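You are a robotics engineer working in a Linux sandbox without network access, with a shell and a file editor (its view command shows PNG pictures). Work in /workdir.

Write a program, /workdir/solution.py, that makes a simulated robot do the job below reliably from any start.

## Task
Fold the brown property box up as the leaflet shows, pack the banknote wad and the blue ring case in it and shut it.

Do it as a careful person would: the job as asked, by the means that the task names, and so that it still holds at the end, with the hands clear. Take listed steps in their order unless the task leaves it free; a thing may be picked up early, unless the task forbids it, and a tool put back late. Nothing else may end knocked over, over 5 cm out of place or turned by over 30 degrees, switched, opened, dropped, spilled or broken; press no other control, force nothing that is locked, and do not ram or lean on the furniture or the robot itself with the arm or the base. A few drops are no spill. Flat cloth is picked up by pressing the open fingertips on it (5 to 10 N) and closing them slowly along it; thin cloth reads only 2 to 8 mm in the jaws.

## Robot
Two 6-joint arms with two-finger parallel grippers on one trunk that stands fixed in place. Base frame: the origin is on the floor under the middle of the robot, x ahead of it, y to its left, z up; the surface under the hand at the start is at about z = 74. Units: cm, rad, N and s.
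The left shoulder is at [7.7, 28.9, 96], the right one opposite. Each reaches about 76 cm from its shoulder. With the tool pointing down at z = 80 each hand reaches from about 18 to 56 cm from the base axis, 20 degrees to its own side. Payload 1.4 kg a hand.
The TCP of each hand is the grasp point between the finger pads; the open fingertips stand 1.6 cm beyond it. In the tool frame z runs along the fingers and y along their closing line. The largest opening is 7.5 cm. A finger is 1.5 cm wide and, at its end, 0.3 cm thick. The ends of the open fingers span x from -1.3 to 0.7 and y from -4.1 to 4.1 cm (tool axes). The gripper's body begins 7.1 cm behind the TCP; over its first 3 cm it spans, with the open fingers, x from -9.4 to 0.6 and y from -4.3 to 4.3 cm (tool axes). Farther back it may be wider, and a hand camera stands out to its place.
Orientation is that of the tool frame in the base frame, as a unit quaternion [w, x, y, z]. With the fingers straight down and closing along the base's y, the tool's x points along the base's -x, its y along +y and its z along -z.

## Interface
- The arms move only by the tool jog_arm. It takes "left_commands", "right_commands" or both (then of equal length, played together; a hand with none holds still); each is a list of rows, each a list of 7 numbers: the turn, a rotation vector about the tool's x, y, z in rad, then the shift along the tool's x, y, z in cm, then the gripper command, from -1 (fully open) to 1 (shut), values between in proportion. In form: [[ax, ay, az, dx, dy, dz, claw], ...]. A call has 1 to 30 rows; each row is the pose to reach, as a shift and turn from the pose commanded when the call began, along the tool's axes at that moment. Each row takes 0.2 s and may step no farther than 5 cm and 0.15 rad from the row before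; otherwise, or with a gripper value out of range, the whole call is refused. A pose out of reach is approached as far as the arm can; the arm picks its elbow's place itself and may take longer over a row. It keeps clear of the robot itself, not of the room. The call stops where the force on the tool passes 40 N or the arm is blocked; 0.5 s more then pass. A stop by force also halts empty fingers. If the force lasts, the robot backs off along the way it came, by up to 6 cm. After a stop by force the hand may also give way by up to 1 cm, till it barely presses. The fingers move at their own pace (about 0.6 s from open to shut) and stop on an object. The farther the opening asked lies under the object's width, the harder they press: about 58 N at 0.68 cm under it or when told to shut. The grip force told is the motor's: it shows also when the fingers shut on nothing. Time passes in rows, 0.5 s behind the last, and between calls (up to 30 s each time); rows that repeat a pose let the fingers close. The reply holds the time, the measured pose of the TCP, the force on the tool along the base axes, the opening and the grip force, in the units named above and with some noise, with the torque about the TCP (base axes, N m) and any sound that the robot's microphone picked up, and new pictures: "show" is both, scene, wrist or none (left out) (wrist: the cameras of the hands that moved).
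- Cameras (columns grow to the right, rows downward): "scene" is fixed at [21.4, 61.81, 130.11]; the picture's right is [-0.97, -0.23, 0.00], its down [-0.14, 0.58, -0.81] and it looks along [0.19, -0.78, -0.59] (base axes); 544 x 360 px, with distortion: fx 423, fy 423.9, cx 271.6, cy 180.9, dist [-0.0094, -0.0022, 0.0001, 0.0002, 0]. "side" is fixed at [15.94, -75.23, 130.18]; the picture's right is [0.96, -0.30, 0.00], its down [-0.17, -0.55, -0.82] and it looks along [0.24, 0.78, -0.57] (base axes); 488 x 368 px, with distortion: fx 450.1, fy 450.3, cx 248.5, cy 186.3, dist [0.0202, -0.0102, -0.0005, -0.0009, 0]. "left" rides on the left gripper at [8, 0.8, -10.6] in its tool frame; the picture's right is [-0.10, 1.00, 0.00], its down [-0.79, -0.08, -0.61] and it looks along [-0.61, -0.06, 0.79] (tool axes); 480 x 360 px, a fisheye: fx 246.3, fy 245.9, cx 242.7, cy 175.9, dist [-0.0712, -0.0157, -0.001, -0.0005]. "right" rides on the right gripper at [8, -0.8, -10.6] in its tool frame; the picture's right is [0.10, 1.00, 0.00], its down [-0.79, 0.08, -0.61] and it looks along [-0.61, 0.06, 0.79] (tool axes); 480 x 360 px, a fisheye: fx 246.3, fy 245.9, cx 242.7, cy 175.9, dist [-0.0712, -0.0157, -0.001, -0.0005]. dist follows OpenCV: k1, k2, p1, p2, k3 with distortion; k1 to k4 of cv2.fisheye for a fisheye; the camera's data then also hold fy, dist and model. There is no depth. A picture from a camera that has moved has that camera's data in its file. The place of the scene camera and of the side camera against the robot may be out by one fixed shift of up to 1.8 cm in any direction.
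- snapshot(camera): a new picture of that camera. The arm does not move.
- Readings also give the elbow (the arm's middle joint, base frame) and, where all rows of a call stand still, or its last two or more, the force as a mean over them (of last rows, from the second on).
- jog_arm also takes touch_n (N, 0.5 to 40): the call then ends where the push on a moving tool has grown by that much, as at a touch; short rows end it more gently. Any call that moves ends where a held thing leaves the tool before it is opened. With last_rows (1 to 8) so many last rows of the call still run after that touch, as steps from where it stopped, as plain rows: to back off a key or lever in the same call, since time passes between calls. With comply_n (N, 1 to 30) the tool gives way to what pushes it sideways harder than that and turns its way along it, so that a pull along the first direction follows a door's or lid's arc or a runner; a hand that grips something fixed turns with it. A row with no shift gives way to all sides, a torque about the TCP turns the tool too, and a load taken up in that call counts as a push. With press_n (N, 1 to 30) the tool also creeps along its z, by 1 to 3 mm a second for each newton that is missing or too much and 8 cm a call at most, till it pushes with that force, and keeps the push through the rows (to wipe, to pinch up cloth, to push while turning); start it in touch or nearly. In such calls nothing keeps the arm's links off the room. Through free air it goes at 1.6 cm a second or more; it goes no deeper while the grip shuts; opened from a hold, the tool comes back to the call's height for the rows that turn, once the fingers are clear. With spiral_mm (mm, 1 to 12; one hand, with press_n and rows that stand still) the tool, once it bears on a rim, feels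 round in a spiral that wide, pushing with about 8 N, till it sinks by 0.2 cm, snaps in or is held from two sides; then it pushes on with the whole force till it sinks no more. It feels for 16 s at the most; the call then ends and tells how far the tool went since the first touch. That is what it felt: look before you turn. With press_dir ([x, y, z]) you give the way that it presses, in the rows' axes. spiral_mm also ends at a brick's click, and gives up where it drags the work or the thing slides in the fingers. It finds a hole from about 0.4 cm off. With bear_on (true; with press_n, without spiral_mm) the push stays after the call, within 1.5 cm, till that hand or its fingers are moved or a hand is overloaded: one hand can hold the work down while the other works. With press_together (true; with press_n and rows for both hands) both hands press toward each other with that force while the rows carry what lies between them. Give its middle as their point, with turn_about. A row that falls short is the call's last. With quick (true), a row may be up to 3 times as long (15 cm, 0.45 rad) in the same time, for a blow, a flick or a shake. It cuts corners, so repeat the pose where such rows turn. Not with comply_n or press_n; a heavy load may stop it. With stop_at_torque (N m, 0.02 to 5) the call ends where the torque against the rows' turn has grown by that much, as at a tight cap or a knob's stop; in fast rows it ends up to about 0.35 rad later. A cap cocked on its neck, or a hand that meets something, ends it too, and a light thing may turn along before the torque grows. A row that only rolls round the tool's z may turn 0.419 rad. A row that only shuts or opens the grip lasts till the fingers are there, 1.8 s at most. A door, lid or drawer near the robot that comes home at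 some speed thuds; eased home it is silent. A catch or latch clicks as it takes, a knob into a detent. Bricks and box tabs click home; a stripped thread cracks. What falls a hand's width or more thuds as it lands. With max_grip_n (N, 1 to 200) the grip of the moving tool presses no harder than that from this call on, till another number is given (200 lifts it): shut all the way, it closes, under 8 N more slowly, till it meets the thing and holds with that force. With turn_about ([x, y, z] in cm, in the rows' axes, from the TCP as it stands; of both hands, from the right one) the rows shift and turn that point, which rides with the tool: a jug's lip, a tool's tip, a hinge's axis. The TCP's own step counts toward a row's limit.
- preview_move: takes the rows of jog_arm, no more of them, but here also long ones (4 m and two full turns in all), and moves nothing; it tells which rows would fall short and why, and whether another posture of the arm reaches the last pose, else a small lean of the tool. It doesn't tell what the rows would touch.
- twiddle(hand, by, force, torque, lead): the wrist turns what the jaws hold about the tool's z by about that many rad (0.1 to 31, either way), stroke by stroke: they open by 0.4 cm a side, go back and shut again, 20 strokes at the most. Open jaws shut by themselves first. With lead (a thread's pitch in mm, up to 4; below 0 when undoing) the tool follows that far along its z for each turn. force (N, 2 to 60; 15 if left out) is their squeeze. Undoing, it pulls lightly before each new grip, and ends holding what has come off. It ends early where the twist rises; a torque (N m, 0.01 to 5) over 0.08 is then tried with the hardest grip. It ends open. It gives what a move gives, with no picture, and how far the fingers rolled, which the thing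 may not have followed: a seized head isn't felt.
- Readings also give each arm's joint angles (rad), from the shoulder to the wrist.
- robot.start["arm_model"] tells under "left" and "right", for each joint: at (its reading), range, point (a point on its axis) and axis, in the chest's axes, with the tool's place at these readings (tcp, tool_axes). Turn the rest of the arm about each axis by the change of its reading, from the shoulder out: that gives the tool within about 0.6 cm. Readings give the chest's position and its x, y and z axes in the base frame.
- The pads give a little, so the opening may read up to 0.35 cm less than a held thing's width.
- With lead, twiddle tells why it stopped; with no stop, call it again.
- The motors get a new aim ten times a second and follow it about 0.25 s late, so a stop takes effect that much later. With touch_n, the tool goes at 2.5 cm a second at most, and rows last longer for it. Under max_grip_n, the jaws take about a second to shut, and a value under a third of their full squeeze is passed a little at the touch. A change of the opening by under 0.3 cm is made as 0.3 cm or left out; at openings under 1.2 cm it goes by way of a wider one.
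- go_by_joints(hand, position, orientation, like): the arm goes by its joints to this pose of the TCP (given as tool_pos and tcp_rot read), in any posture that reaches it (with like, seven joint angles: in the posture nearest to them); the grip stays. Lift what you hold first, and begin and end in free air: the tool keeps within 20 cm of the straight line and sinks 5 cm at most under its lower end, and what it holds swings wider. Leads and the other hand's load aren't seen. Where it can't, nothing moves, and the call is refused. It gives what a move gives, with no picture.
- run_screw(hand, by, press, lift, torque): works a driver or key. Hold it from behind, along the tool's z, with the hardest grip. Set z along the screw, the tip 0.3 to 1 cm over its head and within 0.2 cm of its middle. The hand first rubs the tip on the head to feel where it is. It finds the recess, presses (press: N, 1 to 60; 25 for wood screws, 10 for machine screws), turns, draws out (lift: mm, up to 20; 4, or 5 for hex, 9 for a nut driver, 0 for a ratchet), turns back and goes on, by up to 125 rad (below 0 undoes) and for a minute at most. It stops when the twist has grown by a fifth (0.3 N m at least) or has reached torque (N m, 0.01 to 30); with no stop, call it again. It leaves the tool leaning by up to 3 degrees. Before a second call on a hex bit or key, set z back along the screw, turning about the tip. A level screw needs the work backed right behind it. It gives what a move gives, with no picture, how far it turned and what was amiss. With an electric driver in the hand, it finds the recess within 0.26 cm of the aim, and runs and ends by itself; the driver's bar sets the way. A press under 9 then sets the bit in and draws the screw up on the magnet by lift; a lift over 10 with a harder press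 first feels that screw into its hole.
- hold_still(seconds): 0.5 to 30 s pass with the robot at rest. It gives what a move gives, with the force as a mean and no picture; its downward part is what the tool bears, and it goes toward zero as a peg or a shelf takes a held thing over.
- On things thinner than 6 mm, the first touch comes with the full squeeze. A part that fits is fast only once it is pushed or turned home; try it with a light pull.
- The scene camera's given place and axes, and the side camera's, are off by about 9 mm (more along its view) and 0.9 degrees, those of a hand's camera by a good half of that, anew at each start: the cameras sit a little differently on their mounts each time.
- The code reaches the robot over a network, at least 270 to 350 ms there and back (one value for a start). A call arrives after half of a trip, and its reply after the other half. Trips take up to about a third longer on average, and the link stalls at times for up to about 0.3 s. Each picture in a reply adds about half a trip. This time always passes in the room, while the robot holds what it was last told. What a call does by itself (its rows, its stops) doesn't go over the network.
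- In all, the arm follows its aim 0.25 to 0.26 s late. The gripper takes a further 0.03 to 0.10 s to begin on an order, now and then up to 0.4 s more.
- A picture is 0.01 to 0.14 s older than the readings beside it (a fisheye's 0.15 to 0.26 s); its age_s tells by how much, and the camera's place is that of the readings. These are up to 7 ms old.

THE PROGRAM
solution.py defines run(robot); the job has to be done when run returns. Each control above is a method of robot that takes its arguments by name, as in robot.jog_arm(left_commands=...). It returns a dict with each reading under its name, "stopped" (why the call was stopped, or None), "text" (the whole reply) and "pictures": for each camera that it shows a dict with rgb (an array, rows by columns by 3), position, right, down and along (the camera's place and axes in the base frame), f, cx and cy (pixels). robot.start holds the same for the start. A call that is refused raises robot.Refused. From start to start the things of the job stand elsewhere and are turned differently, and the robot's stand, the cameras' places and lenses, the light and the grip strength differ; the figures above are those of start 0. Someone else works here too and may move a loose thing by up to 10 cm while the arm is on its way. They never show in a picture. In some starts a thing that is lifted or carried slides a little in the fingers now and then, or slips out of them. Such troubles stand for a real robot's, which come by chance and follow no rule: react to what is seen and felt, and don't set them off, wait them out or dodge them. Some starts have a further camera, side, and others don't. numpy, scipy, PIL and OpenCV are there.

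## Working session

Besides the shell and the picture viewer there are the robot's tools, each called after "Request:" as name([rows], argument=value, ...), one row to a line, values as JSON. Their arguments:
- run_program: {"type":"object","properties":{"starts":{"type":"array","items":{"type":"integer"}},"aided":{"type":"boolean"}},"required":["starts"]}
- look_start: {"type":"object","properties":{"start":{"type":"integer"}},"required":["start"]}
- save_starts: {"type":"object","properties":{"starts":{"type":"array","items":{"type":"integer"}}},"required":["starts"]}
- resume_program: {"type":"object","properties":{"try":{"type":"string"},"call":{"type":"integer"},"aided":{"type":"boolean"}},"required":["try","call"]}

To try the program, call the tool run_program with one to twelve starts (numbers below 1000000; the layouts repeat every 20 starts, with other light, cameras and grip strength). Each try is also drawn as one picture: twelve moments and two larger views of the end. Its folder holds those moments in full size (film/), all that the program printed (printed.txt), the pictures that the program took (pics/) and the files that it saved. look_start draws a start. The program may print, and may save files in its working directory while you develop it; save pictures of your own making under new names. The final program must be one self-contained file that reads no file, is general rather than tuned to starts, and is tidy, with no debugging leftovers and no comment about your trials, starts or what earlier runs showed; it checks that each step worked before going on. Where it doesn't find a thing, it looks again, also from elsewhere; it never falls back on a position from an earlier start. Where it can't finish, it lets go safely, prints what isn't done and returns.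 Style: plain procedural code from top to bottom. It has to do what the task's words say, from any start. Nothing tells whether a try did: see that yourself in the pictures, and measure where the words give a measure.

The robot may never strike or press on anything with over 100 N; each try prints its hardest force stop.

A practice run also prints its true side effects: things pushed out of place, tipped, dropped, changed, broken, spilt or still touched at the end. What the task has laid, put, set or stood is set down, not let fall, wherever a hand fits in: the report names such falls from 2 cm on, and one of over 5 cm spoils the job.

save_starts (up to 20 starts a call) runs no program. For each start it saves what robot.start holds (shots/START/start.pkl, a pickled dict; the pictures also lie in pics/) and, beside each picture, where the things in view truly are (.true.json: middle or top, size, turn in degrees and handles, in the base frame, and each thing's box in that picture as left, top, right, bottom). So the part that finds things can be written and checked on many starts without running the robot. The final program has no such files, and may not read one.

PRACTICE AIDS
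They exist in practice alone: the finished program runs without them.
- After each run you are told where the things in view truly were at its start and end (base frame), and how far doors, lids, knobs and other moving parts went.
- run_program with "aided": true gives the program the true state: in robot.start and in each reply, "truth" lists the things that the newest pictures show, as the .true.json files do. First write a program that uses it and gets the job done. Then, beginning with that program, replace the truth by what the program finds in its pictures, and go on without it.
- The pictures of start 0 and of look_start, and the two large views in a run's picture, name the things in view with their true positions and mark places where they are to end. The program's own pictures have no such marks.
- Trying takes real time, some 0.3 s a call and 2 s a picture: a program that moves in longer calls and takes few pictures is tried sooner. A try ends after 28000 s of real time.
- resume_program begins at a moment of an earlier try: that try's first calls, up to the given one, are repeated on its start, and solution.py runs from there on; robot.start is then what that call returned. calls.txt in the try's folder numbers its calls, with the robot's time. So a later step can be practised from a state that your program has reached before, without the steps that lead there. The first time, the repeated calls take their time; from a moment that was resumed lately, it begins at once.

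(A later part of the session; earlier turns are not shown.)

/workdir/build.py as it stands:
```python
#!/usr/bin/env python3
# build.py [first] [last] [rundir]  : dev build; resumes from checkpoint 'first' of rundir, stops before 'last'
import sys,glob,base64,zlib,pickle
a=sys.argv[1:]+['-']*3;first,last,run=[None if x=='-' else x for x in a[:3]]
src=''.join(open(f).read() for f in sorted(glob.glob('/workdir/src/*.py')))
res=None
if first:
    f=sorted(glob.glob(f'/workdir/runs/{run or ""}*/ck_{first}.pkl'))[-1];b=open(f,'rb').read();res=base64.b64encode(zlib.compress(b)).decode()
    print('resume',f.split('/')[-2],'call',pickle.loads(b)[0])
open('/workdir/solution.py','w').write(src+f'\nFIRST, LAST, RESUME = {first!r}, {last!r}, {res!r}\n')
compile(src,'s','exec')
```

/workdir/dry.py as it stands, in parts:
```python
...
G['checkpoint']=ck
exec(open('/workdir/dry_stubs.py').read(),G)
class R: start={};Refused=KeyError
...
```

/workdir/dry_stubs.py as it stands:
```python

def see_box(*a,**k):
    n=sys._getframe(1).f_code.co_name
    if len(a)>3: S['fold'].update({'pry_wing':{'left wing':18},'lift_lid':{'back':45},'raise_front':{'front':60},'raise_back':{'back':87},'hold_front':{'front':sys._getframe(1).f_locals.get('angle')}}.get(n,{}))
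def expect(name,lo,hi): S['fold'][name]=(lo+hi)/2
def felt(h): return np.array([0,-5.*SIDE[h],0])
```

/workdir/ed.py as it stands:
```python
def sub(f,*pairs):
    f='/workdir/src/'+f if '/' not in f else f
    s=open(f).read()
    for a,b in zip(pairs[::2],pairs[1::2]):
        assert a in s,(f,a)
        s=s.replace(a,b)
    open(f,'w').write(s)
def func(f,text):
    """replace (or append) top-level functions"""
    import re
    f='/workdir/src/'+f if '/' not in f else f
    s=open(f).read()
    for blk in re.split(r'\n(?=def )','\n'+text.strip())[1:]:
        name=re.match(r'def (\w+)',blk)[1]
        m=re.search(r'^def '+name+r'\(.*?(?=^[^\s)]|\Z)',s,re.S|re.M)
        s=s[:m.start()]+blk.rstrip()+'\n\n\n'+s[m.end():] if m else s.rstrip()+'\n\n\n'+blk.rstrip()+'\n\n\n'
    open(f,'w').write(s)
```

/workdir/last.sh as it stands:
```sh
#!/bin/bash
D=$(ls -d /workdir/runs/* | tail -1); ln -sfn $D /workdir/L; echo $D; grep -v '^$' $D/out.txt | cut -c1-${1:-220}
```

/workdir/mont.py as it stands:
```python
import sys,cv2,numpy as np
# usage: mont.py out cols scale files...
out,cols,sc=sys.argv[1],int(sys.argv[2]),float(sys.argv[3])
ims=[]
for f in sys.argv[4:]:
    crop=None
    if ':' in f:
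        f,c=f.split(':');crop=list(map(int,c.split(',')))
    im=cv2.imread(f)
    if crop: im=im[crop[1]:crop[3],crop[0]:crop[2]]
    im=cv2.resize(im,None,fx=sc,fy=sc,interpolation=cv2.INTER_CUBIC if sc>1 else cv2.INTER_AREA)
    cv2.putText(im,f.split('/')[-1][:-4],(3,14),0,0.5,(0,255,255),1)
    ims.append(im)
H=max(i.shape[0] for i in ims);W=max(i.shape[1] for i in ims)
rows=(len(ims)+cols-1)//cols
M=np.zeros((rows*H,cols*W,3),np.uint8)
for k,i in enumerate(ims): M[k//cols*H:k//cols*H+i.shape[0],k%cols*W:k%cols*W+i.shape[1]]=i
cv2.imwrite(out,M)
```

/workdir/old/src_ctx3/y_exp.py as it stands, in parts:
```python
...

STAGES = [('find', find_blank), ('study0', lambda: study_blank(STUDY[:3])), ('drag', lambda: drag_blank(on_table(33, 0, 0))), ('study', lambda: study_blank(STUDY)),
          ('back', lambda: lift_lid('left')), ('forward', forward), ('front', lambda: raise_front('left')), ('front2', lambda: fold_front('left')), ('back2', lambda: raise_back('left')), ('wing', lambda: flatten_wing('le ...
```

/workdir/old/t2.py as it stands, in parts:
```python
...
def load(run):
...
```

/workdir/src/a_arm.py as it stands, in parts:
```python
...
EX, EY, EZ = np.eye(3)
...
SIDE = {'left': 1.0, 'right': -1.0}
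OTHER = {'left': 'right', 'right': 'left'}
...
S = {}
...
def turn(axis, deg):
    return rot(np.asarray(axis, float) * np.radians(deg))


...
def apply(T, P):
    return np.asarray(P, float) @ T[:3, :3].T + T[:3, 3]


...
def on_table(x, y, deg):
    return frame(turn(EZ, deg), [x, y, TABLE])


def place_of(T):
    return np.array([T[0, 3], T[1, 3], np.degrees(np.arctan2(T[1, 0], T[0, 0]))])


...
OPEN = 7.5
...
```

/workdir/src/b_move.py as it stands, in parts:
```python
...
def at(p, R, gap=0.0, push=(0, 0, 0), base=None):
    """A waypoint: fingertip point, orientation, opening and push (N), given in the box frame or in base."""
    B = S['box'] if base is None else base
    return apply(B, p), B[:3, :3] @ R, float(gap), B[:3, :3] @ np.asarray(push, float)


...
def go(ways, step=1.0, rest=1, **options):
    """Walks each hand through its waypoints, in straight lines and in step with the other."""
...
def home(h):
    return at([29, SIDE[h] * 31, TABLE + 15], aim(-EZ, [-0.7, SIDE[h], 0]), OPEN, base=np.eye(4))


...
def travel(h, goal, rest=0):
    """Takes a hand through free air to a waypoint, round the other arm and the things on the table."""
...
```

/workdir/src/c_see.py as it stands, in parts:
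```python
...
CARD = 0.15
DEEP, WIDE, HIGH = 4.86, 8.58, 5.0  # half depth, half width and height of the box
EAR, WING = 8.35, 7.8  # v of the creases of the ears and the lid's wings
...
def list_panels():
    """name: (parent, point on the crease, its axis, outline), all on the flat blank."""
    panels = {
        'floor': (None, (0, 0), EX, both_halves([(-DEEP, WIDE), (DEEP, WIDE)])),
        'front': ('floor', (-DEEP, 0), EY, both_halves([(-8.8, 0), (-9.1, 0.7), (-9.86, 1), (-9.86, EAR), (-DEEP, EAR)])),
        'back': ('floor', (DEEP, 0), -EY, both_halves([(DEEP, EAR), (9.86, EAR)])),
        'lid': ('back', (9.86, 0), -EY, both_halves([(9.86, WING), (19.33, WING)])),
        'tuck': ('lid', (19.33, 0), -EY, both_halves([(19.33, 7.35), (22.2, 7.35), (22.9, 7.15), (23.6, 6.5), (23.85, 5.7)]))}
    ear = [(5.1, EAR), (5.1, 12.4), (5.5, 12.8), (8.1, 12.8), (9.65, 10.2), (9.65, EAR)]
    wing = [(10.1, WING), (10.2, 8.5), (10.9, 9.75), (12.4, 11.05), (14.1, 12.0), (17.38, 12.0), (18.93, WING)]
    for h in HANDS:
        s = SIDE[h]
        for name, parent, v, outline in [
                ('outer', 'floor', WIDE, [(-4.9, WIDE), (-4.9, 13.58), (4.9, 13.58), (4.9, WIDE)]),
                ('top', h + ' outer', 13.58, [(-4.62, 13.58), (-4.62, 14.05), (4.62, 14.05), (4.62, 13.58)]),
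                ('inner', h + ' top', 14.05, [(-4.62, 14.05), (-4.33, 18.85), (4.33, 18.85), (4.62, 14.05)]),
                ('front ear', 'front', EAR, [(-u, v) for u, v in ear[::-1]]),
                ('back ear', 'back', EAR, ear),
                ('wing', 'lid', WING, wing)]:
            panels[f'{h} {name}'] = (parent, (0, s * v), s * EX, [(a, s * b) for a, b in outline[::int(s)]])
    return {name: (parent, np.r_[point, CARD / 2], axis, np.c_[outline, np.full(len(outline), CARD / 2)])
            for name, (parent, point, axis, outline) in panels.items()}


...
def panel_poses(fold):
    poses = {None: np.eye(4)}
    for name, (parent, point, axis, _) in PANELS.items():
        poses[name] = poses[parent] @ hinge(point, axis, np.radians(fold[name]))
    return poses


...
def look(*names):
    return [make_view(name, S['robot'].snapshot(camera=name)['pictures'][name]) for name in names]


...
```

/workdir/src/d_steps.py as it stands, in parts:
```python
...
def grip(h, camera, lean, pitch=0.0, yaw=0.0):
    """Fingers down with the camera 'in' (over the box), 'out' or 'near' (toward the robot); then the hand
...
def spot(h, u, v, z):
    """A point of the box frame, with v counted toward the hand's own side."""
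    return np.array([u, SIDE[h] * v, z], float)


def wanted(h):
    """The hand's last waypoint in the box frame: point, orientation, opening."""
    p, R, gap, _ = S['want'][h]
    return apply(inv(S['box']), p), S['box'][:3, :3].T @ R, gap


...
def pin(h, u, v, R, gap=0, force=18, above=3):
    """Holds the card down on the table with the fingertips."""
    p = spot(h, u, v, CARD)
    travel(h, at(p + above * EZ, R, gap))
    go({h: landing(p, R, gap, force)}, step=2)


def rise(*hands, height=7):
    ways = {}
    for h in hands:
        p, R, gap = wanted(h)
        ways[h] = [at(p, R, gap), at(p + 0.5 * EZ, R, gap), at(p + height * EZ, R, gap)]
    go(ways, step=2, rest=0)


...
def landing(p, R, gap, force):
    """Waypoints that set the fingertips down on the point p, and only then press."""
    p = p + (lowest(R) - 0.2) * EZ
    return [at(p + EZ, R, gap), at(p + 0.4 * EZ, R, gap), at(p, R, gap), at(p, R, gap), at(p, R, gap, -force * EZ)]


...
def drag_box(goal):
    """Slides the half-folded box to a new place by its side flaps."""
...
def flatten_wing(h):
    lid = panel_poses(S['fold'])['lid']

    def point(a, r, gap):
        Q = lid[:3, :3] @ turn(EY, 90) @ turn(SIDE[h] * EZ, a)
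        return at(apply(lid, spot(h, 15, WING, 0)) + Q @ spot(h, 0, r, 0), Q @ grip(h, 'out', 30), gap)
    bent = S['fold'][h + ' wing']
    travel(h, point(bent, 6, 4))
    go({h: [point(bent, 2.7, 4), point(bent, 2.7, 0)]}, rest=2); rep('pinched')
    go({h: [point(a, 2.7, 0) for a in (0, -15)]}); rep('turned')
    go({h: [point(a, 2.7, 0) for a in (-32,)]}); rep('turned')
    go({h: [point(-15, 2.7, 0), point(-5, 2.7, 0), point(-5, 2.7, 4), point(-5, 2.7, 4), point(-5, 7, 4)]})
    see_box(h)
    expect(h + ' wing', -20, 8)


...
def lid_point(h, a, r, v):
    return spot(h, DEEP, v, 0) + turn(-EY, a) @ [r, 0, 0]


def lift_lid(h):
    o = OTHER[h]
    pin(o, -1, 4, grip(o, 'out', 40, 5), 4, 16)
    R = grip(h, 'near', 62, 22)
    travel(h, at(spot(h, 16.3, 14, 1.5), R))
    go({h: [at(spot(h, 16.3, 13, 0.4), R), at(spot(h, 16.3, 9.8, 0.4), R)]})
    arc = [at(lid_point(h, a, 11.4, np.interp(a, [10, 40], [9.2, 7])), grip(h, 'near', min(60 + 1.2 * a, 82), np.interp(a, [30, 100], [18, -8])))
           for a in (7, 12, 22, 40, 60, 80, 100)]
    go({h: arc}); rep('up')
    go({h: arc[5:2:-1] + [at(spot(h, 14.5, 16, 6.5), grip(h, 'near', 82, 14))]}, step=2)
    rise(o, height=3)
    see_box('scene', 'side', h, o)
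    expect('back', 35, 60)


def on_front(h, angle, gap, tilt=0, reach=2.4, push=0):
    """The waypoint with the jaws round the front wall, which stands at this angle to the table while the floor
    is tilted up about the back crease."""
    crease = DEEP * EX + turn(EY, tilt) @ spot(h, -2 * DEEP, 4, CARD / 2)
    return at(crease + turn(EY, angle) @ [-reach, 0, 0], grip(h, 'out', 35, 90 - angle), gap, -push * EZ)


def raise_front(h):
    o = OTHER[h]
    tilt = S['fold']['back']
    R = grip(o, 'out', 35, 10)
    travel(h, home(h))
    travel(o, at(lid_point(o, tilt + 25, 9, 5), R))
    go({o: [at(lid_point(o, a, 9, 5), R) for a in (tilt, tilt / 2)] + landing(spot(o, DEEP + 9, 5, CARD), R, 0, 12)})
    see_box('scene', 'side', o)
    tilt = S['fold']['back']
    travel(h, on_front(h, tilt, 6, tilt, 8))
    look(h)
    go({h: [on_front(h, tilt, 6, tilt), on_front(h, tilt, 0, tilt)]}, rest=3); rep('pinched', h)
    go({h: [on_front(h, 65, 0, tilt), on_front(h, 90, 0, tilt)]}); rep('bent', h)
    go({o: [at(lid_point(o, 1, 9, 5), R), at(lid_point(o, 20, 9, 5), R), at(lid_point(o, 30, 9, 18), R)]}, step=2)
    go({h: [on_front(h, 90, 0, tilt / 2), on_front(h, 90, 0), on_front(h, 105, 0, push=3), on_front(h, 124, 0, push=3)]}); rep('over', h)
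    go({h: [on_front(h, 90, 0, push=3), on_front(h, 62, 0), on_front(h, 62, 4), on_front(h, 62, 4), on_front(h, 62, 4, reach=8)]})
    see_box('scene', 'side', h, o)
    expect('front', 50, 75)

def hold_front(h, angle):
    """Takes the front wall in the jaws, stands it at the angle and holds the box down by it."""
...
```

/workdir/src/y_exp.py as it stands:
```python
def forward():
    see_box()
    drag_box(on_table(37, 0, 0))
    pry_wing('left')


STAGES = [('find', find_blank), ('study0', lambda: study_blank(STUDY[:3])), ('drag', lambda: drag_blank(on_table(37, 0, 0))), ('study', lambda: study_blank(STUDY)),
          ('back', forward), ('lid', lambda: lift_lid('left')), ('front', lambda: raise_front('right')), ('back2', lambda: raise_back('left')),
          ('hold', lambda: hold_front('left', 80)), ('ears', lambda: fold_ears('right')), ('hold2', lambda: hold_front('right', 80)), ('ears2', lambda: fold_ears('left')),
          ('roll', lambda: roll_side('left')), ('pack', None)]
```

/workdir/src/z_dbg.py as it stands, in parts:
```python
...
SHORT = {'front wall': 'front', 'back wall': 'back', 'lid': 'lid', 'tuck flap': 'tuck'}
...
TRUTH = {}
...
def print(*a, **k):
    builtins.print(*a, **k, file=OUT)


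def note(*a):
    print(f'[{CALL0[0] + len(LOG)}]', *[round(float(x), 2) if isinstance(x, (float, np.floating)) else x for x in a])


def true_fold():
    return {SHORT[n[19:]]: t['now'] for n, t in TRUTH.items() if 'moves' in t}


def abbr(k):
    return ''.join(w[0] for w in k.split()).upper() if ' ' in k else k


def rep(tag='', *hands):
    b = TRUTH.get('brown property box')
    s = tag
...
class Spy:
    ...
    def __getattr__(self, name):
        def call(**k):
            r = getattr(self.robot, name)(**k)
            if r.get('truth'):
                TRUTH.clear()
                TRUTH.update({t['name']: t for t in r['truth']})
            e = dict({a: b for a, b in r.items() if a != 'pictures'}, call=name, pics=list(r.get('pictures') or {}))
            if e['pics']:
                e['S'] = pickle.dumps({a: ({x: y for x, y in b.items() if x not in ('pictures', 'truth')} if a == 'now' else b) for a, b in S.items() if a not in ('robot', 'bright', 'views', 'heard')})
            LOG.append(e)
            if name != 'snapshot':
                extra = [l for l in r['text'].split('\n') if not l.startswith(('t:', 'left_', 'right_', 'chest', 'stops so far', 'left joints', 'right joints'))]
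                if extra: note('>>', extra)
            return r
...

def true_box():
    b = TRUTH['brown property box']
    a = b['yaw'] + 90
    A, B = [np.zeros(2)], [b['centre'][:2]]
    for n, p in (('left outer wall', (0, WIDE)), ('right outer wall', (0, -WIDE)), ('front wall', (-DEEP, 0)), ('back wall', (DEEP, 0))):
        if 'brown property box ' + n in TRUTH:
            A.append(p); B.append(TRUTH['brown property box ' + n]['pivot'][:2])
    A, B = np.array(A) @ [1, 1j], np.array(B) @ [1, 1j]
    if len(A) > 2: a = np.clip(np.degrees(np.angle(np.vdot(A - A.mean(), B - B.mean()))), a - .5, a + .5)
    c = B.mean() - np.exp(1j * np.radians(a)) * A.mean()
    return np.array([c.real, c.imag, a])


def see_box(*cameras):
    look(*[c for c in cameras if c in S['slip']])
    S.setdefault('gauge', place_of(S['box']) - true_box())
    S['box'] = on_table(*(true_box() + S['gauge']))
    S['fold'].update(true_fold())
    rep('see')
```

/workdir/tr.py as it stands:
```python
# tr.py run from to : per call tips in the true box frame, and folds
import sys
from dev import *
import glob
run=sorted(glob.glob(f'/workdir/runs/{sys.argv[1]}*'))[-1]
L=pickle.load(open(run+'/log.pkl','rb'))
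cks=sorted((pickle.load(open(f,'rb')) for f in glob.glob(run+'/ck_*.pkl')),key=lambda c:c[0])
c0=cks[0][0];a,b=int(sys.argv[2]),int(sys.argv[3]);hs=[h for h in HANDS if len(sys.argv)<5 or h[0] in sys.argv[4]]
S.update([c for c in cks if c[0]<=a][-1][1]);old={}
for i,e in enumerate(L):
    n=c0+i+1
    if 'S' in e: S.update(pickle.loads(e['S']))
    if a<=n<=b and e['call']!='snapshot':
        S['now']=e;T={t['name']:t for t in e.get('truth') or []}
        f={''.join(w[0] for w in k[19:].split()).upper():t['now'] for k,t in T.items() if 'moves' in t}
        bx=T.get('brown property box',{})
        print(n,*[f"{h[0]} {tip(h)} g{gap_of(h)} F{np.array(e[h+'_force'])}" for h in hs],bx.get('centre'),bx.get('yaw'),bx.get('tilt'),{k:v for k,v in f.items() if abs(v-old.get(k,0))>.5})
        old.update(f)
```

```bash
cd /workdir && python3 - <<'E'
from ed import *
func('d_steps.py','''
def lift_lid(h):
    """Takes the raised wing in the jaws and lifts the lid by it, so that the back crease breaks."""
    def point(lid, gap, reach=2.8, bent=27):
        T = panel_poses({**S['fold'], 'back': lid, 'lid': 0, h + ' wing': bent})[h + ' wing']
        return at(apply(T, spot(h, 15.6, WING + reach, CARD / 2)), turn(-EY, lid) @ grip(h, 'near', 62, 5), gap)
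    o = OTHER[h]
    pin(o, -1, 4, grip(o, 'out', 40, 5), 4, 16)
    R = grip(h, 'near', 62, 5)
    travel(h, at(spot(h, 15.6, 14, 2.5), R, 2.6))
    go({h: [at(spot(h, 15.6, v, 1.4), R, gap) for v, gap in ((12.5, 2.6), (9.9, 2.6))]}); rep('round', h)
    go({h: [point(0, 0)]}, rest=3); rep('pinched', h)
    go({h: [point(a, 0) for a in (15, 30, 45, 62)]}); rep('up', h)
    go({h: [point(45, 0), point(28, 0), point(28, 3), point(28, 3), point(28, 3, 7)]})
    rise(o, height=3)
    see_box('scene', 'side', h, o)
    expect('back', 18, 60)


def raise_back(h):
    """Pushes the back wall over almost flat, from where it springs back upright."""
    def point(a, r):
        return at(lid_point(h, a, r, 6.5), grip(h, 'near', np.interp(a, [15, 40, 90, 145], [70, 78, 75, 62]), np.interp(a, [35, 90], [20, 0])))
    o = OTHER[h]
    pin(o, 0, 16.5, grip(o, 'out', 41), 7, 18)
    travel(h, at(spot(h, 17, 14, 1.8), grip(h, 'near', 70, 20)))
    go({h: [point(9, 12)]}); rep('under', h)
    for a, r in ((25, 11), (45, 9.5), (65, 8), (90, 7), (120, 5.5), (145, 4.5), (160, 4.2), (170, 4.2)):
        go({h: [point(a, r)]}); rep(f'f [{a}]')
    p, R, _ = wanted(h)
    for f in (5, 10): go({h: [at(p, R, 0, -f * EZ)]}); rep('press', h)
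    go({h: [point(a, 4.2) for a in (160, 120, 90, 50)] + [at(spot(h, 8, 16, 4), grip(h, 'near', 75, 15))]})
    see_box('scene', 'side', h, o)
    expect('back', 80, 95)
    flatten_wing(h)
    rise(o)


def raise_front(h):
    """Tips the box on its back, takes the front wall that then stands up, and bends it while setting the box down."""
    o = OTHER[h]
    R = grip(o, 'out', 35, 20)
    travel(h, home(h))
    travel(o, at(lid_point(o, 110, 11, 5), R))
    go({o: [at(lid_point(o, a, 11, 5), R) for a in (90, 70, 50, 30)]}, step=0.6, rest=4)
    see_box('scene', 'side', o)
    R = grip(o, 'out', 35, 5)
    go({o: landing(spot(o, DEEP + 10, 5, CARD), R, 0, 10)}, step=2)
    see_box('scene', 'side', o)
    tilt = S['fold']['back']
    travel(h, on_front(h, tilt, 6, tilt, 8))
    look(h)
    go({h: [on_front(h, tilt, 6, tilt), on_front(h, tilt, 0, tilt)]}, rest=3); rep('pinched', h)
    go({h: [on_front(h, 90, 0, 0.75 * tilt), on_front(h, 90, 0, 0.5 * tilt)]}); rep('bent', h)
    go({o: [at(lid_point(o, 1, 10, 5), R), at(lid_point(o, 20, 10, 5), R), at(lid_point(o, 40, 10, 5), R), at(lid_point(o, 45, 10, 18), R)]}, step=2); rep('off')
    go({h: [on_front(h, 90, 0, tilt / 4), on_front(h, 90, 0), on_front(h, 90, 0, push=3), on_front(h, 80, 0, push=12)]}); rep('down', h)
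    see_box('scene', 'side', h, o)
''')
sub('y_exp.py',"('front', lambda: raise_front('right')), ('back2', lambda: raise_back('left')),","('back2', lambda: raise_back('left')), ('front', lambda: raise_front('left')),","('hold', lambda: hold_front('left', 80)), ","")
func('z_dbg.py','''
def true_box():
    b = TRUTH['brown property box']
    a = b['yaw'] + 90
    if b['tilt'] > 10:
        note('tilted', b, TRUTH.get('brown property box back wall'))
        return np.r_[TRUTH['brown property box back wall']['pivot'][:2] - DEEP * S['box'][:2, 0], place_of(S['box'])[2] - S['gauge'][2]]
    A, B = [np.zeros(2)], [b['centre'][:2]]
    for n, p in (('left outer wall', (0, WIDE)), ('right outer wall', (0, -WIDE)), ('front wall', (-DEEP, 0)), ('back wall', (DEEP, 0))):
        if 'brown property box ' + n in TRUTH:
            A.append(p); B.append(TRUTH['brown property box ' + n]['pivot'][:2])
    A, B = np.array(A) @ [1, 1j], np.array(B) @ [1, 1j]
    if len(A) > 2: a = np.clip(np.degrees(np.angle(np.vdot(A - A.mean(), B - B.mean()))), a - .5, a + .5)
    c = B.mean() - np.exp(1j * np.radians(a)) * A.mean()
    return np.array([c.real, c.imag, a])
''')
sub('z_dbg.py',"    S['fold'].update(true_fold())\n","    S['fold'].update(true_fold(), floor=TRUTH['brown property box']['tilt'])\n")
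sub('c_see.py',"'floor': (None, (0, 0), EX,","'floor': (None, (DEEP, 0), EY,")
open('dry_stubs.py','w').write('''
def see_box(*a,**k):
    n=sys._getframe(1).f_code.co_name
    if n=='raise_front': S['fold'].update({'floor':87} if len(a)==3 else {'floor':0,'front':80})
    if n=='hold_front': S['fold']['front']=sys._getframe(1).f_locals.get('angle')
def expect(name,lo,hi): S['fold'][name]=(lo+hi)/2 if lo!=18 else 26
def felt(h): return np.array([0,-5.*SIDE[h],0])
''')
E
./build.py lid roll 039 && ./dry.py | grep -v fold_ear
```

```text
resume 039_start13 call 92
('l', 'raise_back:855') room*10,arm,slab,table,hand,box [ 4.42 27.47 20.19  0.05 25.42  0.36]
('l', 'raise_back:857') room*10,arm,slab,table,hand,box [ 2.65 24.18  9.7   0.46 21.56  0.  ]
('r', 'raise_front:1051') room*10,arm,slab,table,hand,box [ 8.41 24.37 15.91  5.07 20.21  0.  ]
 dry done
```

Request:
resume_program(try="039_start13", call=92, aided=true)

```text
start 13: the program ran to its end; ended at 254 s after 31 calls; force stops 0; side effects: property box right inner is still touched; picture: runs/040_start13/film.png
truly, at the start (base frame, cm): brown property box middle [31.1, -2.1, 74.1], turned -105.0 degrees; banknote wad middle [44.8, 27.8, 74.9], turned 92.0 degrees; brown property box inside top [31.5, -2.2, 74.2], turned -105.0 degrees; blue ring case middle [43.9, -28.7, 75.2], turned 85.0 degrees; brown property box right back ear middle [35.4, -14.0, 74.1], turned to 0.0 degrees (shut 90.0, open 0.0); brown property box right lid wing middle [42.9, -15.1, 74.1], turned to 0.0 degrees (shut 90.0, open 0.0); brown property box right inner wall middle [26.9, -18.0, 74.1], turned to -0.0 degrees (shut 90.0, open 0.0); brown property box right wall top middle [27.6, -15.5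, 74.1], turned to -0.0 degrees (shut 90.0, open 0.0); brown property box right outer wall middle [28.3, -12.8, 74.1], turned to -0.0 degrees (shut 90.0, open 0.0); brown property box left front ear middle [26.8, 9.8, 74.1], turned to -0.0 degrees (shut 90.0, open 0.0); brown property box left outer wall middle [33.9, 8.7, 74.1], turned to -0.0 degrees (shut 90.0, open 0.0); brown property box left wall top middle [34.6, 11.3, 74.1], turned to -0.0 degrees (shut 90.0, open 0.0); brown property box back wall middle [38.2, -3.9, 74.1], turned to -0.0 degrees (shut 90.0, open 0.0); brown property box lid middle [45.2, -5.8, 74.1], turned to -0.0 degrees (shut 90.0, open 0.0); brown property box front wall middle [24.0, -0.2, 74.1], turned to 0.0 degrees (shut 90.0, open 0.0); brown property box left inner wall middle [35.3, 13.9, 74.1], turned to -0.0 degrees (shut 90.0, open 0.0)
truly, at the end (base frame, cm): brown property box middle [36.7, 0.7, 74.1], turned -90.0 degrees; banknote wad middle [44.8, 27.8, 74.9], turned 92.0 degrees; brown property box inside top [37.1, 0.7, 74.2], turned -90.0 degrees; blue ring case middle [43.9, -28.7, 75.2], turned 85.0 degrees; brown property box right inner wall middle [36.8, -15.8, 74.1], turned to 0.4 degrees (shut 90.0, open 0.0); brown property box right wall top middle [36.8, -13.1, 74.1], turned to 0.3 degrees (shut 90.0, open 0.0); brown property box right outer wall middle [36.8, -10.4, 74.1], turned to -0.9 degrees (shut 90.0, open 0.0); brown property box left back ear middle [42.5, 11.2, 76.2], turned to -6.7 degrees (shut 90.0, open 0.0); brown property box left inner wall middle [36.6, 17.2, 74.2], turned to -0.0 degrees (shut 90.0, open 0.0); brown property box left wall top middle [36.6, 14.5, 74.2], turned to 0.2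 degrees (shut 90.0, open 0.0); brown property box left lid wing middle [44.1, 10.3, 83.6], turned to 18.4 degrees (shut 90.0, open 0.0); brown property box right back ear middle [42.7, -9.6, 76.3], turned to -10.0 degrees (shut 90.0, open 0.0); brown property box right front ear middle [29.6, -9.8, 74.2], turned to 1.4 degrees (shut 90.0, open 0.0); brown property box left outer wall middle [36.6, 11.8, 74.1], turned to 0.8 degrees (shut 90.0, open 0.0); brown property box right lid wing middle [44.8, -8.8, 83.5], turned to 0.2 degrees (shut 90.0, open 0.0); brown property box left front ear middle [29.5, 11.1, 74.1], turned to 0.5 degrees (shut 90.0, open 0.0)
truly, parts that move: brown property box right back ear turns from 90 (shut) to 0 (open) degrees: 0 at the start, -25.8 to 0.2 on the way, -10 at the end; brown property box right lid wing turns from 90 (shut) to 0 (open) degrees: 0 at the start, 0 to 0.2 on the way, 0.2 at the end; brown property box right inner wall turns from 90 (shut) to 0 (open) degrees: -0 at the start, -0 to 3.6 on the way, 0.4 at the end; brown property box right wall top turns from 90 (shut) to 0 (open) degrees: -0 at the start, -0.3 to 3.7 on the way, 0.3 at the end; brown property box right outer wall turns from 90 (shut) to 0 (open) degrees: -0 at the start, -0.9 to 3.5 on the way, -0.9 at the end; brown property box left front ear turns from 90 (shut) to 0 (open) degrees: -0 at the start, -0 to 0.5 on the way, 0.5 at the end; brown property box left outer wall turns from 90 (shut) to 0 (open) degrees: -0 at the start, -0.1 to 0.8 on the way, 0.8 at the end; brown property box left wall top turns from 90 (shut) to 0 (open) degrees: -0 at the start, -0 to 0.2 on the way, 0.2 at the end
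```

```bash
cd /workdir && ./last.sh 200 | grep -v "lags\|] f \["
```

```text
/workdir/runs/040_start13
[92] == before lid
[96] round box [36.8, 0.6, 74.1] y0 t0 LW=17.2 | l tip [15.78 10.2   1.45] err [0.18 0.3  0.05] gap 2.6
[97] pinched LW=27.9 | l tip [15.72 10.29  1.47] err [ 0.12 -0.01  0.13] gap 0.1
[98] up box [36.7, 0.7, 74.1] y0 t0 back=56.1 LW=29 lid=4.3 | l tip [ 9.03 10.42  9.62] err [ 0.25  0.12 -0.54] gap 0.1
[104] see back=22.8 LW=18.3
[104] after lid 
[104] == before back2
[108] under box [36.8, 0.7, 74.4] y0 t2 LW=21 lid=0.7 RFE=1.4 RO=1.6 | l tip [16.89  6.71  2.03] err [0.17 0.21 0.15] gap 0.0
[117] press back=150 LBE=-17.6 RBE=-17.6 | l tip [1.16 6.11 2.44] err [ 0.44 -0.39  1.71] gap 0.0
[118] press LBE=-25.8 RBE=-25.8 | l tip [1.11 6.06 2.42] err [ 0.39 -0.44  1.69] gap 0.0
[123] see LBE=-6.7 RBE=-10 RO=-0.9
expect:975 < raise_back:862 < <lambda>:1093 Failed('back 22.8')
[123] cpu 1.0
```

```bash
cd /workdir && grep -h -A1 "press" runs/03[0-5]*/out.txt | cut -c1-190; grep "] f \[" L/out.txt | tail -5;  python3 - <<'E'
import pickle
L=pickle.load(open('/workdir/L/log.pkl','rb'))
for n in (116,117,118,119):
    T={t['name'][19:]:t for t in L[n-93]['truth']}
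    print(n,[(k,T[k]['centre'],T[k].get('now')) for k in ('right lid wing','right back ear','back wall','lid') if k in T],L[n-93]['left_force'])
print(T['right lid wing'],T[''])
E
```

```text
[108] press back=150 LBE=-18.3 RBE=-18.3 | l tip [1.18 6.15 2.41] err [ 0.38 -0.35  1.86] gap 0.0
[111] p 160 [ 0.35 -0.83 -3.93] back=149 LBE=-23.6 lid=1.3 RBE=-23.5
--
[169] press [ 18.84 -11.5  -25.4 ]  | l tip [-7.72  6.31  0.02] err [-6.32  1.31 -2.28] gap 0.0
[170] press [ 19.35 -11.2  -26.78]  | l tip [-7.75  6.29  0.03] err [-6.35  1.29 -2.27] gap 0.0
[171] >> ['stopped in row 2 (left hand): the force on the tool passed its limit at 40 N (the readings are from after the stop); the commanded pose is now the measured one']
--
[194] press back=150 LBE=-17.9 RBE=-17.9 | l tip [1.31 6.13 2.43] err [ 0.51 -0.37  1.88] gap 0.0
[197] p 160 [ 0.09 -1.3  -4.23] back=149 LBE=-23.3 LW=16.6 RBE=-23.3
--
[193] press back=150 LBE=-18 RBE=-18 | l tip [1.17 6.16 2.35] err [ 0.37 -0.34  1.8 ] gap 0.0
[196] p 160 [-0.13 -0.58 -4.45] LBE=-24.4 LO=1 lid=1.4 RBE=-24.3
[112] f [90] box [36.7, 0.7, 75.3] y0 t6 back=85.7 LBE=1.4 RBE=-1.8 RI=1.6 RO=2.3 RT=1.9
[113] f [120] box [36.7, 0.7, 74.2] y0 t1 back=120 RI=0.3 RO=0.5 RT=-0.3
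[114] f [145] box [36.7, 0.7, 74.1] y0 t0 back=141 LBE=-2.4 RBE=-2.8
[115] f [160] back=144 LBE=-5.9 RBE=-6
[116] f [170] back=146 LBE=-9.7 RBE=-9.7
116 [('right lid wing', [33.4, -8.9, 79.5], 0.2), ('right back ear', [39.9, -9.7, 75.7], -9.7), ('back wall', [39.5, 0.7, 75.5], 146.2), ('lid', [33.5, 0.7, 79.5], 0.8)] [1.7, 2.6, 7.7]
117 [('right back ear', [39.9, -9.6, 75.8], -17.6), ('back wall', [39.4, 0.7, 75.4], 150.0), ('lid', [33.1, 0.7, 78.9], 0.8)] [-1.3, 1.0, 10.1]
118 [('right back ear', [40.1, -9.5, 76.0], -25.8), ('back wall', [39.4, 0.7, 75.3], 150.4), ('lid', [33.1, 0.7, 78.8], 1.3)] [3.1, 3.9, 18.2]
119 [('right lid wing', [44.8, -8.8, 83.5], 0.2), ('right back ear', [42.7, -9.6, 76.3], -10.0)] [-0.5, -2.4, -1.7]
{'name': 'brown property box right lid wing', 'centre': [44.8, -8.8, 83.5], 'handles': [[45.1, -10.3, 84.5]], 'moves': 'turns', 'axis': [-0.31, -0.01, -0.95], 'pivot': [44.7, -6.9, 83.3], 'now': 0.2, 'shut_open': [90.0, 0.0]} {'name': 'blue ring case', 'centre': [43.9, -28.7, 75.2], 'size': [4.6, 4.6, 2.4], 'yaw': 85.0, 'tilt': 0, 'foot_top_z': [74.0, 76.4]}
```

```bash
cd /workdir && grep -h -A6 "press back" runs/03[0-5]*/out.txt | cut -c1-130; python3 tr.py 040 118 119
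```

```text
[108] press back=150 LBE=-18.3 RBE=-18.3 | l tip [1.18 6.15 2.41] err [ 0.38 -0.35  1.86] gap 0.0
[111] p 160 [ 0.35 -0.83 -3.93] back=149 LBE=-23.6 lid=1.3 RBE=-23.5
[112] p 120 [ 0.51 -0.01 -1.65] back=126 LBE=-9.1 RBE=-9.1
[113] p 90 [ 0.16  0.1  -1.79] back=98.7
[114] p 50 [-0.68  0.25 -1.77] back=86.8
[119] see 
[120] after back box [33.3, 1.1, 74.1] y-4 t0 
--
[194] press back=150 LBE=-17.9 RBE=-17.9 | l tip [1.31 6.13 2.43] err [ 0.51 -0.37  1.88] gap 0.0
[197] p 160 [ 0.09 -1.3  -4.23] back=149 LBE=-23.3 LW=16.6 RBE=-23.3
[198] p 120 [ 0.14  0.16 -2.  ] back=128 LBE=-8.8 RBE=-8.8
[199] p 90 [ 0.28  0.09 -1.77] back=101
[200] p 50 [-0.05 -0.13 -1.43] back=86.5
[205] see 
[206] after back2 box [38.6, 0.8, 74.1] y0 t0 
--
[193] press back=150 LBE=-18 RBE=-18 | l tip [1.17 6.16 2.35] err [ 0.37 -0.34  1.8 ] gap 0.0
[196] p 160 [-0.13 -0.58 -4.45] LBE=-24.4 LO=1 lid=1.4 RBE=-24.3
[197] p 120 [ 0.45 -0.1  -1.99] back=128 LBE=-9.6 RBE=-9.6
[198] p 90 [ 0.39 -0.07 -1.76] back=98.1
[199] p 50 [ 0.02 -0.27 -1.3 ] back=87
[204] see 
[205] after back2 
118 l [0.83 6.17 2.03] g0.0 F[ 3.1  3.9 18.2] r [ -0.   -16.83   0.21] g7.02 F[-2.5 -2.  23. ] [36.7, 0.7, 74.1] -90.0 0 {'LBE': -25.8, 'LOW': 0.8, 'LLW': 18.3, 'BW': 150.4, 'RBE': -25.8, 'L': 1.3}
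119 l [ 7.73 16.2   3.89] g0.0 F[-0.5 -2.4 -1.7] r [ -0.   -16.83   0.21] g7.02 F[-2.6 -1.4 23.6] [36.7, 0.7, 74.1] -90.0 0 {'RWT': 0.4, 'ROW': -0.9, 'LBE': -6.7, 'RBE': -10.0, 'RFE': 1.4}
```

```bash
cd /workdir && ls L/pics | tail -8; python3 mont.py v/a.png 2 1 $(ls L/pics/*.png | tail -4)
```

```text
152_scene.json
152_scene.png
153_side.json
153_side.png
154_left.json
154_left.png
155_right.json
155_right.png
```

View /workdir/v/a.png

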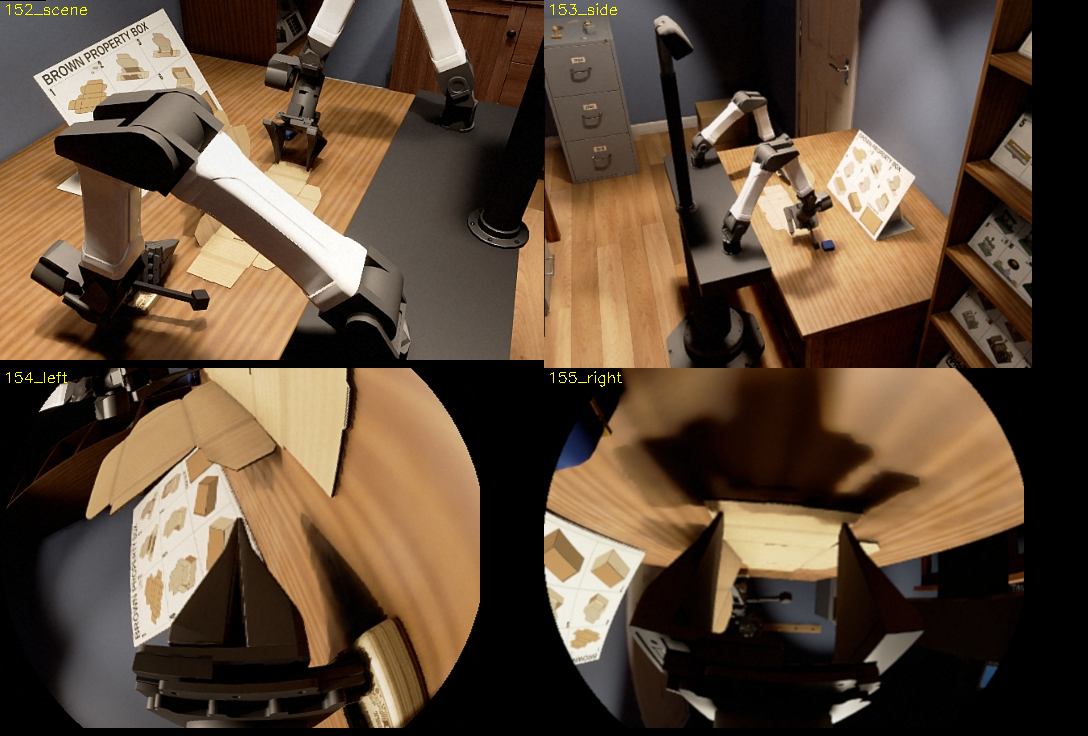

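```bash
cd /workdir
python3 - <<'E'
from ed import *
sub('z_dbg.py',"                TRUTH.clear()\n","                if name != 'snapshot': TRUTH.clear()\n")
func('z_dbg.py','''
def true_fold():
    f = {SHORT[n[19:]]: t for n, t in TRUTH.items() if 'moves' in t}
    out = {k: t['now'] for k, t in f.items()}
    for k, t in f.items():
        if k.endswith('ear') and k.split()[1] not in out and TRUTH.get('brown property box', {}).get('tilt', 9) < 2:
            a = np.array(t['axis']) * SIDE[k.split()[0]]
            out[k.split()[1]] = round(float(np.degrees(np.arctan2(abs(a[2]), np.sign(a[0]) * np.hypot(*a[:2])))), 1)
    return out
''')
sub('d_steps.py',"expect('back', 80, 95)","expect('back', 65, 95)")
E
./build.py back2 roll 040
```

```text
resume 040_start13 call 104
```

Request:
resume_program(try="040_start13", call=104, aided=true)

```text
start 13: the program ran to its end; ended at 334 s after 62 calls; force stops 0; side effects: property box front is still touched; picture: runs/041_start13/film.png
truly, at the start (base frame, cm): brown property box middle [31.1, -2.1, 74.1], turned -105.0 degrees; banknote wad middle [44.8, 27.8, 74.9], turned 92.0 degrees; brown property box inside top [31.5, -2.2, 74.2], turned -105.0 degrees; blue ring case middle [43.9, -28.7, 75.2], turned 85.0 degrees; brown property box right back ear middle [35.4, -14.0, 74.1], turned to 0.0 degrees (shut 90.0, open 0.0); brown property box right lid wing middle [42.9, -15.1, 74.1], turned to 0.0 degrees (shut 90.0, open 0.0); brown property box right inner wall middle [26.9, -18.0, 74.1], turned to -0.0 degrees (shut 90.0, open 0.0); brown property box right wall top middle [27.6, -15.5, 74.1], turned to -0.0 degrees (shut 90.0, open 0.0); brown property box right outer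 wall middle [28.3, -12.8, 74.1], turned to -0.0 degrees (shut 90.0, open 0.0); brown property box left front ear middle [26.8, 9.8, 74.1], turned to -0.0 degrees (shut 90.0, open 0.0); brown property box left outer wall middle [33.9, 8.7, 74.1], turned to -0.0 degrees (shut 90.0, open 0.0); brown property box left wall top middle [34.6, 11.3, 74.1], turned to -0.0 degrees (shut 90.0, open 0.0); brown property box back wall middle [38.2, -3.9, 74.1], turned to -0.0 degrees (shut 90.0, open 0.0); brown property box lid middle [45.2, -5.8, 74.1], turned to -0.0 degrees (shut 90.0, open 0.0); brown property box front wall middle [24.0, -0.2, 74.1], turned to 0.0 degrees (shut 90.0, open 0.0); brown property box left inner wall middle [35.3, 13.9, 74.1], turned to -0.0 degrees (shut 90.0, open 0.0)
truly, at the end (base frame, cm): brown property box middle [37.0, 0.7, 74.1], turned -89.0 degrees; banknote wad middle [44.9, 27.9, 74.9], turned 92.0 degrees; brown property box inside top [37.4, 0.7, 74.2], turned -89.0 degrees; blue ring case middle [43.9, -28.7, 75.2], turned 85.0 degrees; brown property box right wall top middle [37.2, -13.1, 74.2], turned to 0.1 degrees (shut 90.0, open 0.0); brown property box right outer wall middle [37.2, -10.4, 74.1], turned to 0.9 degrees (shut 90.0, open 0.0); brown property box right inner wall middle [37.3, -15.8, 74.2], turned to 0.3 degrees (shut 90.0, open 0.0); brown property box front wall middle [31.7, 0.6, 76.5], turned to 79.9 degrees (shut 90.0, open 0.0); brown property box left front ear middle [31.6, 11.0, 76.4], turned to 0.6 degrees (shut 90.0, open 0.0); brown property box right front ear middle [32.0, -9.8, 76.4], turned to 1.3 degrees (shut 90.0, open 0.0); brown property box right back ear middle [44.4, -9.6, 74.2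], turned to -0.2 degrees (shut 90.0, open 0.0); brown property box left outer wall middle [36.9, 11.8, 74.1], turned to 0.9 degrees (shut 90.0, open 0.0); brown property box left wall top middle [36.8, 14.5, 74.2], turned to 0.2 degrees (shut 90.0, open 0.0); brown property box left inner wall middle [36.8, 17.2, 74.2], turned to -0.0 degrees (shut 90.0, open 0.0); brown property box left back ear middle [44.0, 11.2, 74.2], turned to -0.2 degrees (shut 90.0, open 0.0); brown property box back wall middle [44.4, 0.8, 74.2], turned to 3.1 degrees (shut 90.0, open 0.0)
truly, parts that move: brown property box right back ear turns from 90 (shut) to 0 (open) degrees: 0 at the start, -25.7 to 0.4 on the way, -0.2 at the end; brown property box right lid wing turns from 90 (shut) to 0 (open) degrees: 0 at the start, 0 to 0.9 on the way, 0.9 at the end; brown property box right inner wall turns from 90 (shut) to 0 (open) degrees: -0 at the start, -0 to 3.7 on the way, 0.3 at the end; brown property box right wall top turns from 90 (shut) to 0 (open) degrees: -0 at the start, -0.3 to 3.8 on the way, 0.1 at the end; brown property box right outer wall turns from 90 (shut) to 0 (open) degrees: -0 at the start, -1.5 to 3.9 on the way, 0.9 at the end; brown property box left front ear turns from 90 (shut) to 0 (open) degrees: -0 at the start, -0 to 0.7 on the way, 0.6 at the end; brown property box left outer wall turns from 90 (shut) to 0 (open) degrees: -0 at the start, -0.1 to 1.2 on the way, 0.9 at the end; brown property box left wall top turns from 90 (shut) to 0 (open) degrees: -0 at the start, -0 to 0.2 on the way, 0.2 at the end
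```

```bash
cd /workdir && ./last.sh 200 | grep -v "lags\|] f \["
```

```text
/workdir/runs/041_start13
[104] == before back2
[108] under box [36.7, 0.7, 74.4] y0 t2 back=22.8 LW=21 RFE=1.3 RO=1.4 | l tip [16.77  6.72  1.91] err [0.06 0.22 0.03] gap 0.0
[117] press back=150 LBE=-17.6 RBE=-17.6 | l tip [1.15 6.18 2.43] err [ 0.43 -0.32  1.7 ] gap 0.0
[118] press LBE=-25.8 LO=1.2 lid=1.4 RBE=-25.7 | l tip [1.17 6.11 2.48] err [ 0.45 -0.39  1.75] gap 0.0
[123] see back=83.1 LBE=-6.6 RBE=-9.8 RO=-0.2
[125] pinched back=82
[126] turned LW=-14.7
[127] turned box [36.7, 0.7, 74.2] y0 t0 LW=-31.4 RO=-1.5
[129] see box [36.7, 0.7, 74.1] y0 t0 LW=-6.5 RO=-0.5
[130] after back2 
[130] == before front
[137] tilted {'name': 'brown property box', 'centre': [40.7, 0.6, 79.2], 'size': [17.1, 9.7, 0.2], 'yaw': -86.0, 'tilt': 75, 'foot_top_z': [74.5, 83.9]} {'name': 'brown property box back wall', 'centr
[137] tilted {'name': 'brown property box', 'centre': [40.7, 0.6, 79.2], 'size': [17.1, 9.7, 0.2], 'yaw': -86.0, 'tilt': 75, 'foot_top_z': [74.5, 83.9]} {'name': 'brown property box back wall', 'centr
[137] see box [40.7, 0.6, 79.2] y4 t75 back=75.4 LBE=-5.2 RBE=-5.1
[141] tilted {'name': 'brown property box', 'centre': [40.7, 0.7, 78.8], 'size': [17.1, 9.7, 0.2], 'yaw': -87.0, 'tilt': 76, 'foot_top_z': [74.1, 83.6]} {'name': 'brown property box back wall', 'centr
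[141] tilted {'name': 'brown property box', 'centre': [40.7, 0.7, 78.8], 'size': [17.1, 9.7, 0.2], 'yaw': -87.0, 'tilt': 76, 'foot_top_z': [74.1, 83.6]} {'name': 'brown property box back wall', 'centr
[141] see box [40.7, 0.7, 78.8] y3 t76 LBE=-0.1 LW=-0 lid=0.5 RBE=-0 RW=0.9
[144] pinched box [40.9, 0.8, 78.9] y2 t77 back=76.6 front=-1.2 RO=1.7 | l tip [ 1.97  4.01 11.69] err [ 0.09  0.01 -0.06] gap 0.16
[145] bent box [38.6, 0.7, 77.5] y2 t45 back=44.7 front=43.8 | l tip [-2.17  3.93  9.17] err [ 0.62 -0.07  0.76] gap 0.13
[146] off box [38.6, 0.6, 77.5] y2 t45 back=46.5
[147] down box [37.0, 0.7, 74.1] y1 t0 back=3.1 front=79.9 | l tip [-5.31  3.73  2.44] err [-0.03 -0.27 -0.  ] gap 0.13
[151] after front 
[151] == before ears
expect:975 < fold_ear:939 < fold_ears:1082 < <lambda>:1094 Failed('right back ear -0.2')
[166] cpu 2.05
```

```bash
cd /workdir && ls L/pics/*.png | tail -22 | xargs -n1 basename | tr '\n' ' '; python3 mont.py v/a.png 3 0.9 $(ls L/pics/*scene.png | tail -4 | head -3) $(ls L/pics/*side.png | tail -4 | head -3)
```

```text
136_right.png 154_scene.png 155_side.png 156_left.png 157_right.png 164_left.png 171_scene.png 172_side.png 173_right.png 175_scene.png 176_side.png 177_right.png 179_left.png 185_scene.png 186_side.png 187_left.png 188_right.png 200_scene.png 201_side.png 202_right.png 204_right.png 
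```

View /workdir/v/a.png

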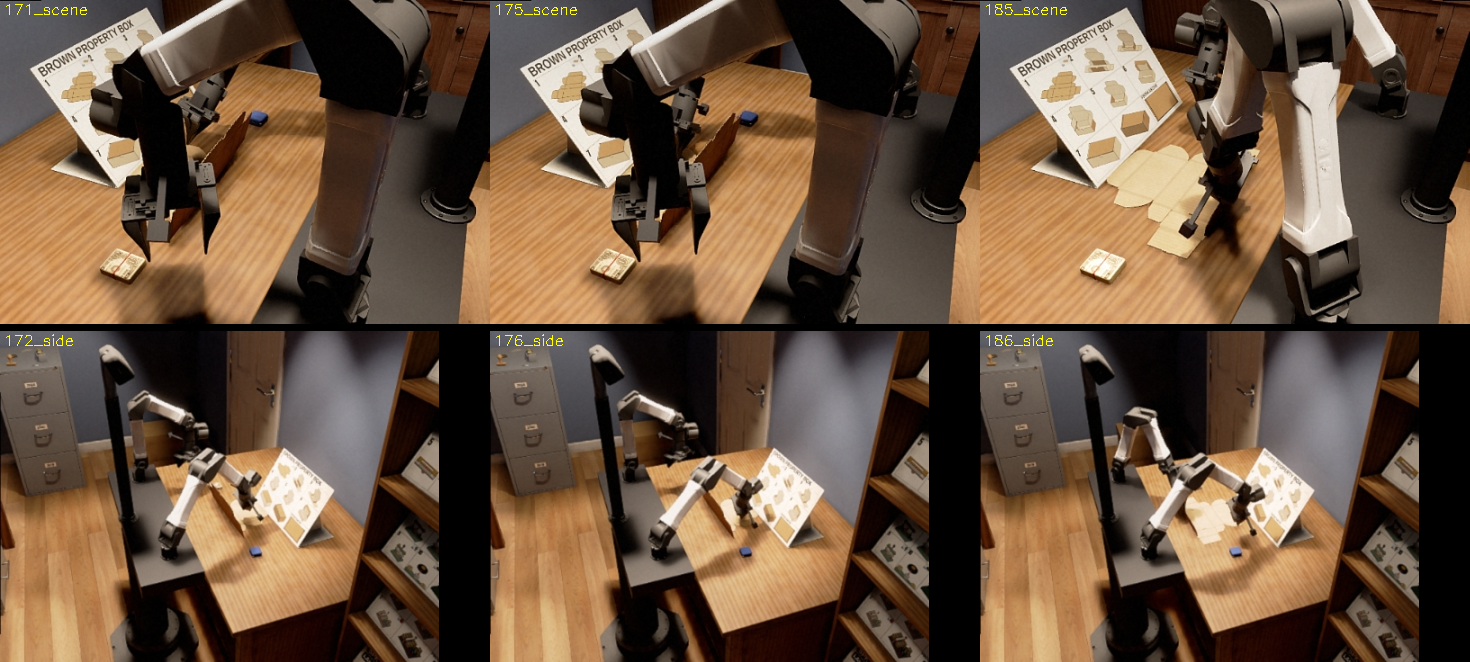

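```bash
cd /workdir
python3 - <<'E'
from ed import *
func('d_steps.py','''
def raise_front(h):
    """Tips the box on its back, takes the front wall that then stands up, and bends it while setting the box down."""
    o = OTHER[h]
    R = grip(o, 'out', 35, 20)
    travel(h, home(h))
    travel(o, at(lid_point(o, 110, 11, 5), R))
    go({o: [at(lid_point(o, a, 11, 5), R) for a in (90, 70, 50, 30)]}, step=0.6, rest=4)
    travel(o, at(spot(o, 12, 18, 10), grip(o, 'out', 30), OPEN))
    see_box('scene', 'side', o)
    tilt = S['fold']['floor']
    travel(h, on_front(h, tilt, 6, tilt, 8))
    look(h)
    go({h: [on_front(h, tilt, 6, tilt), on_front(h, tilt, 0, tilt)]}, rest=3); rep('pinched', h)
    go({h: [on_front(h, 62, 0, 62), on_front(h, 62, 0, 62, push=4), on_front(h, 90, 0, 50, push=4)]}); rep('bent', h)
    go({h: [on_front(h, 90, 0, a, push=2) for a in (35, 17, 0)] + [on_front(h, 80, 0, push=12)]}); rep('down', h)
    see_box('scene', 'side', h, o)
''')
sub('d_steps.py',"for f in (5, 10): go({h: [at(p, R, 0, -f * EZ)]}); rep('press', h)\n    go({h: [point(a, 4.2) for a in (160, 120, 90, 50)] + [at(spot(h, 8, 16, 4), grip(h, 'near', 75, 15))]})",
 "go({h: [at(p, R, 0, -3 * EZ)]}); rep('press', h)\n    go({h: [at(lid_point(h, a, r, 6.5), R) for a, r in ((160, 4.2), (120, 4.2), (90, 4.2), (60, 4.2), (30, 5.5))]}, step=0.6)\n    go({h: [at(spot(h, 10, 16, 4), R)]}, step=2)",
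 "for a in (-32,)","for a in (-27,)")
sub('y_exp.py',"    drag_box(on_table(37, 0, 0))\n","","on_table(37, 0, 0)","on_table(33, 0, 0)")
sub('z_dbg.py',"        note('tilted', b, TRUTH.get('brown property box back wall'))\n","")
E
./build.py back roll 017; ./dry.py | grep -v "fold_ear\|raise_back"
```

```text
resume 017_start13 call 60
('r', 'raise_front:1052') room*10,arm,slab,table,hand,box [ 7.02 23.96 12.05  5.07 19.35  0.  ]
('r', 'travel:425<raise_front:1053') room*10,arm,slab,table,hand,box [ 6.98 29.19 23.61  4.46 22.95  0.  ]
 dry done
```

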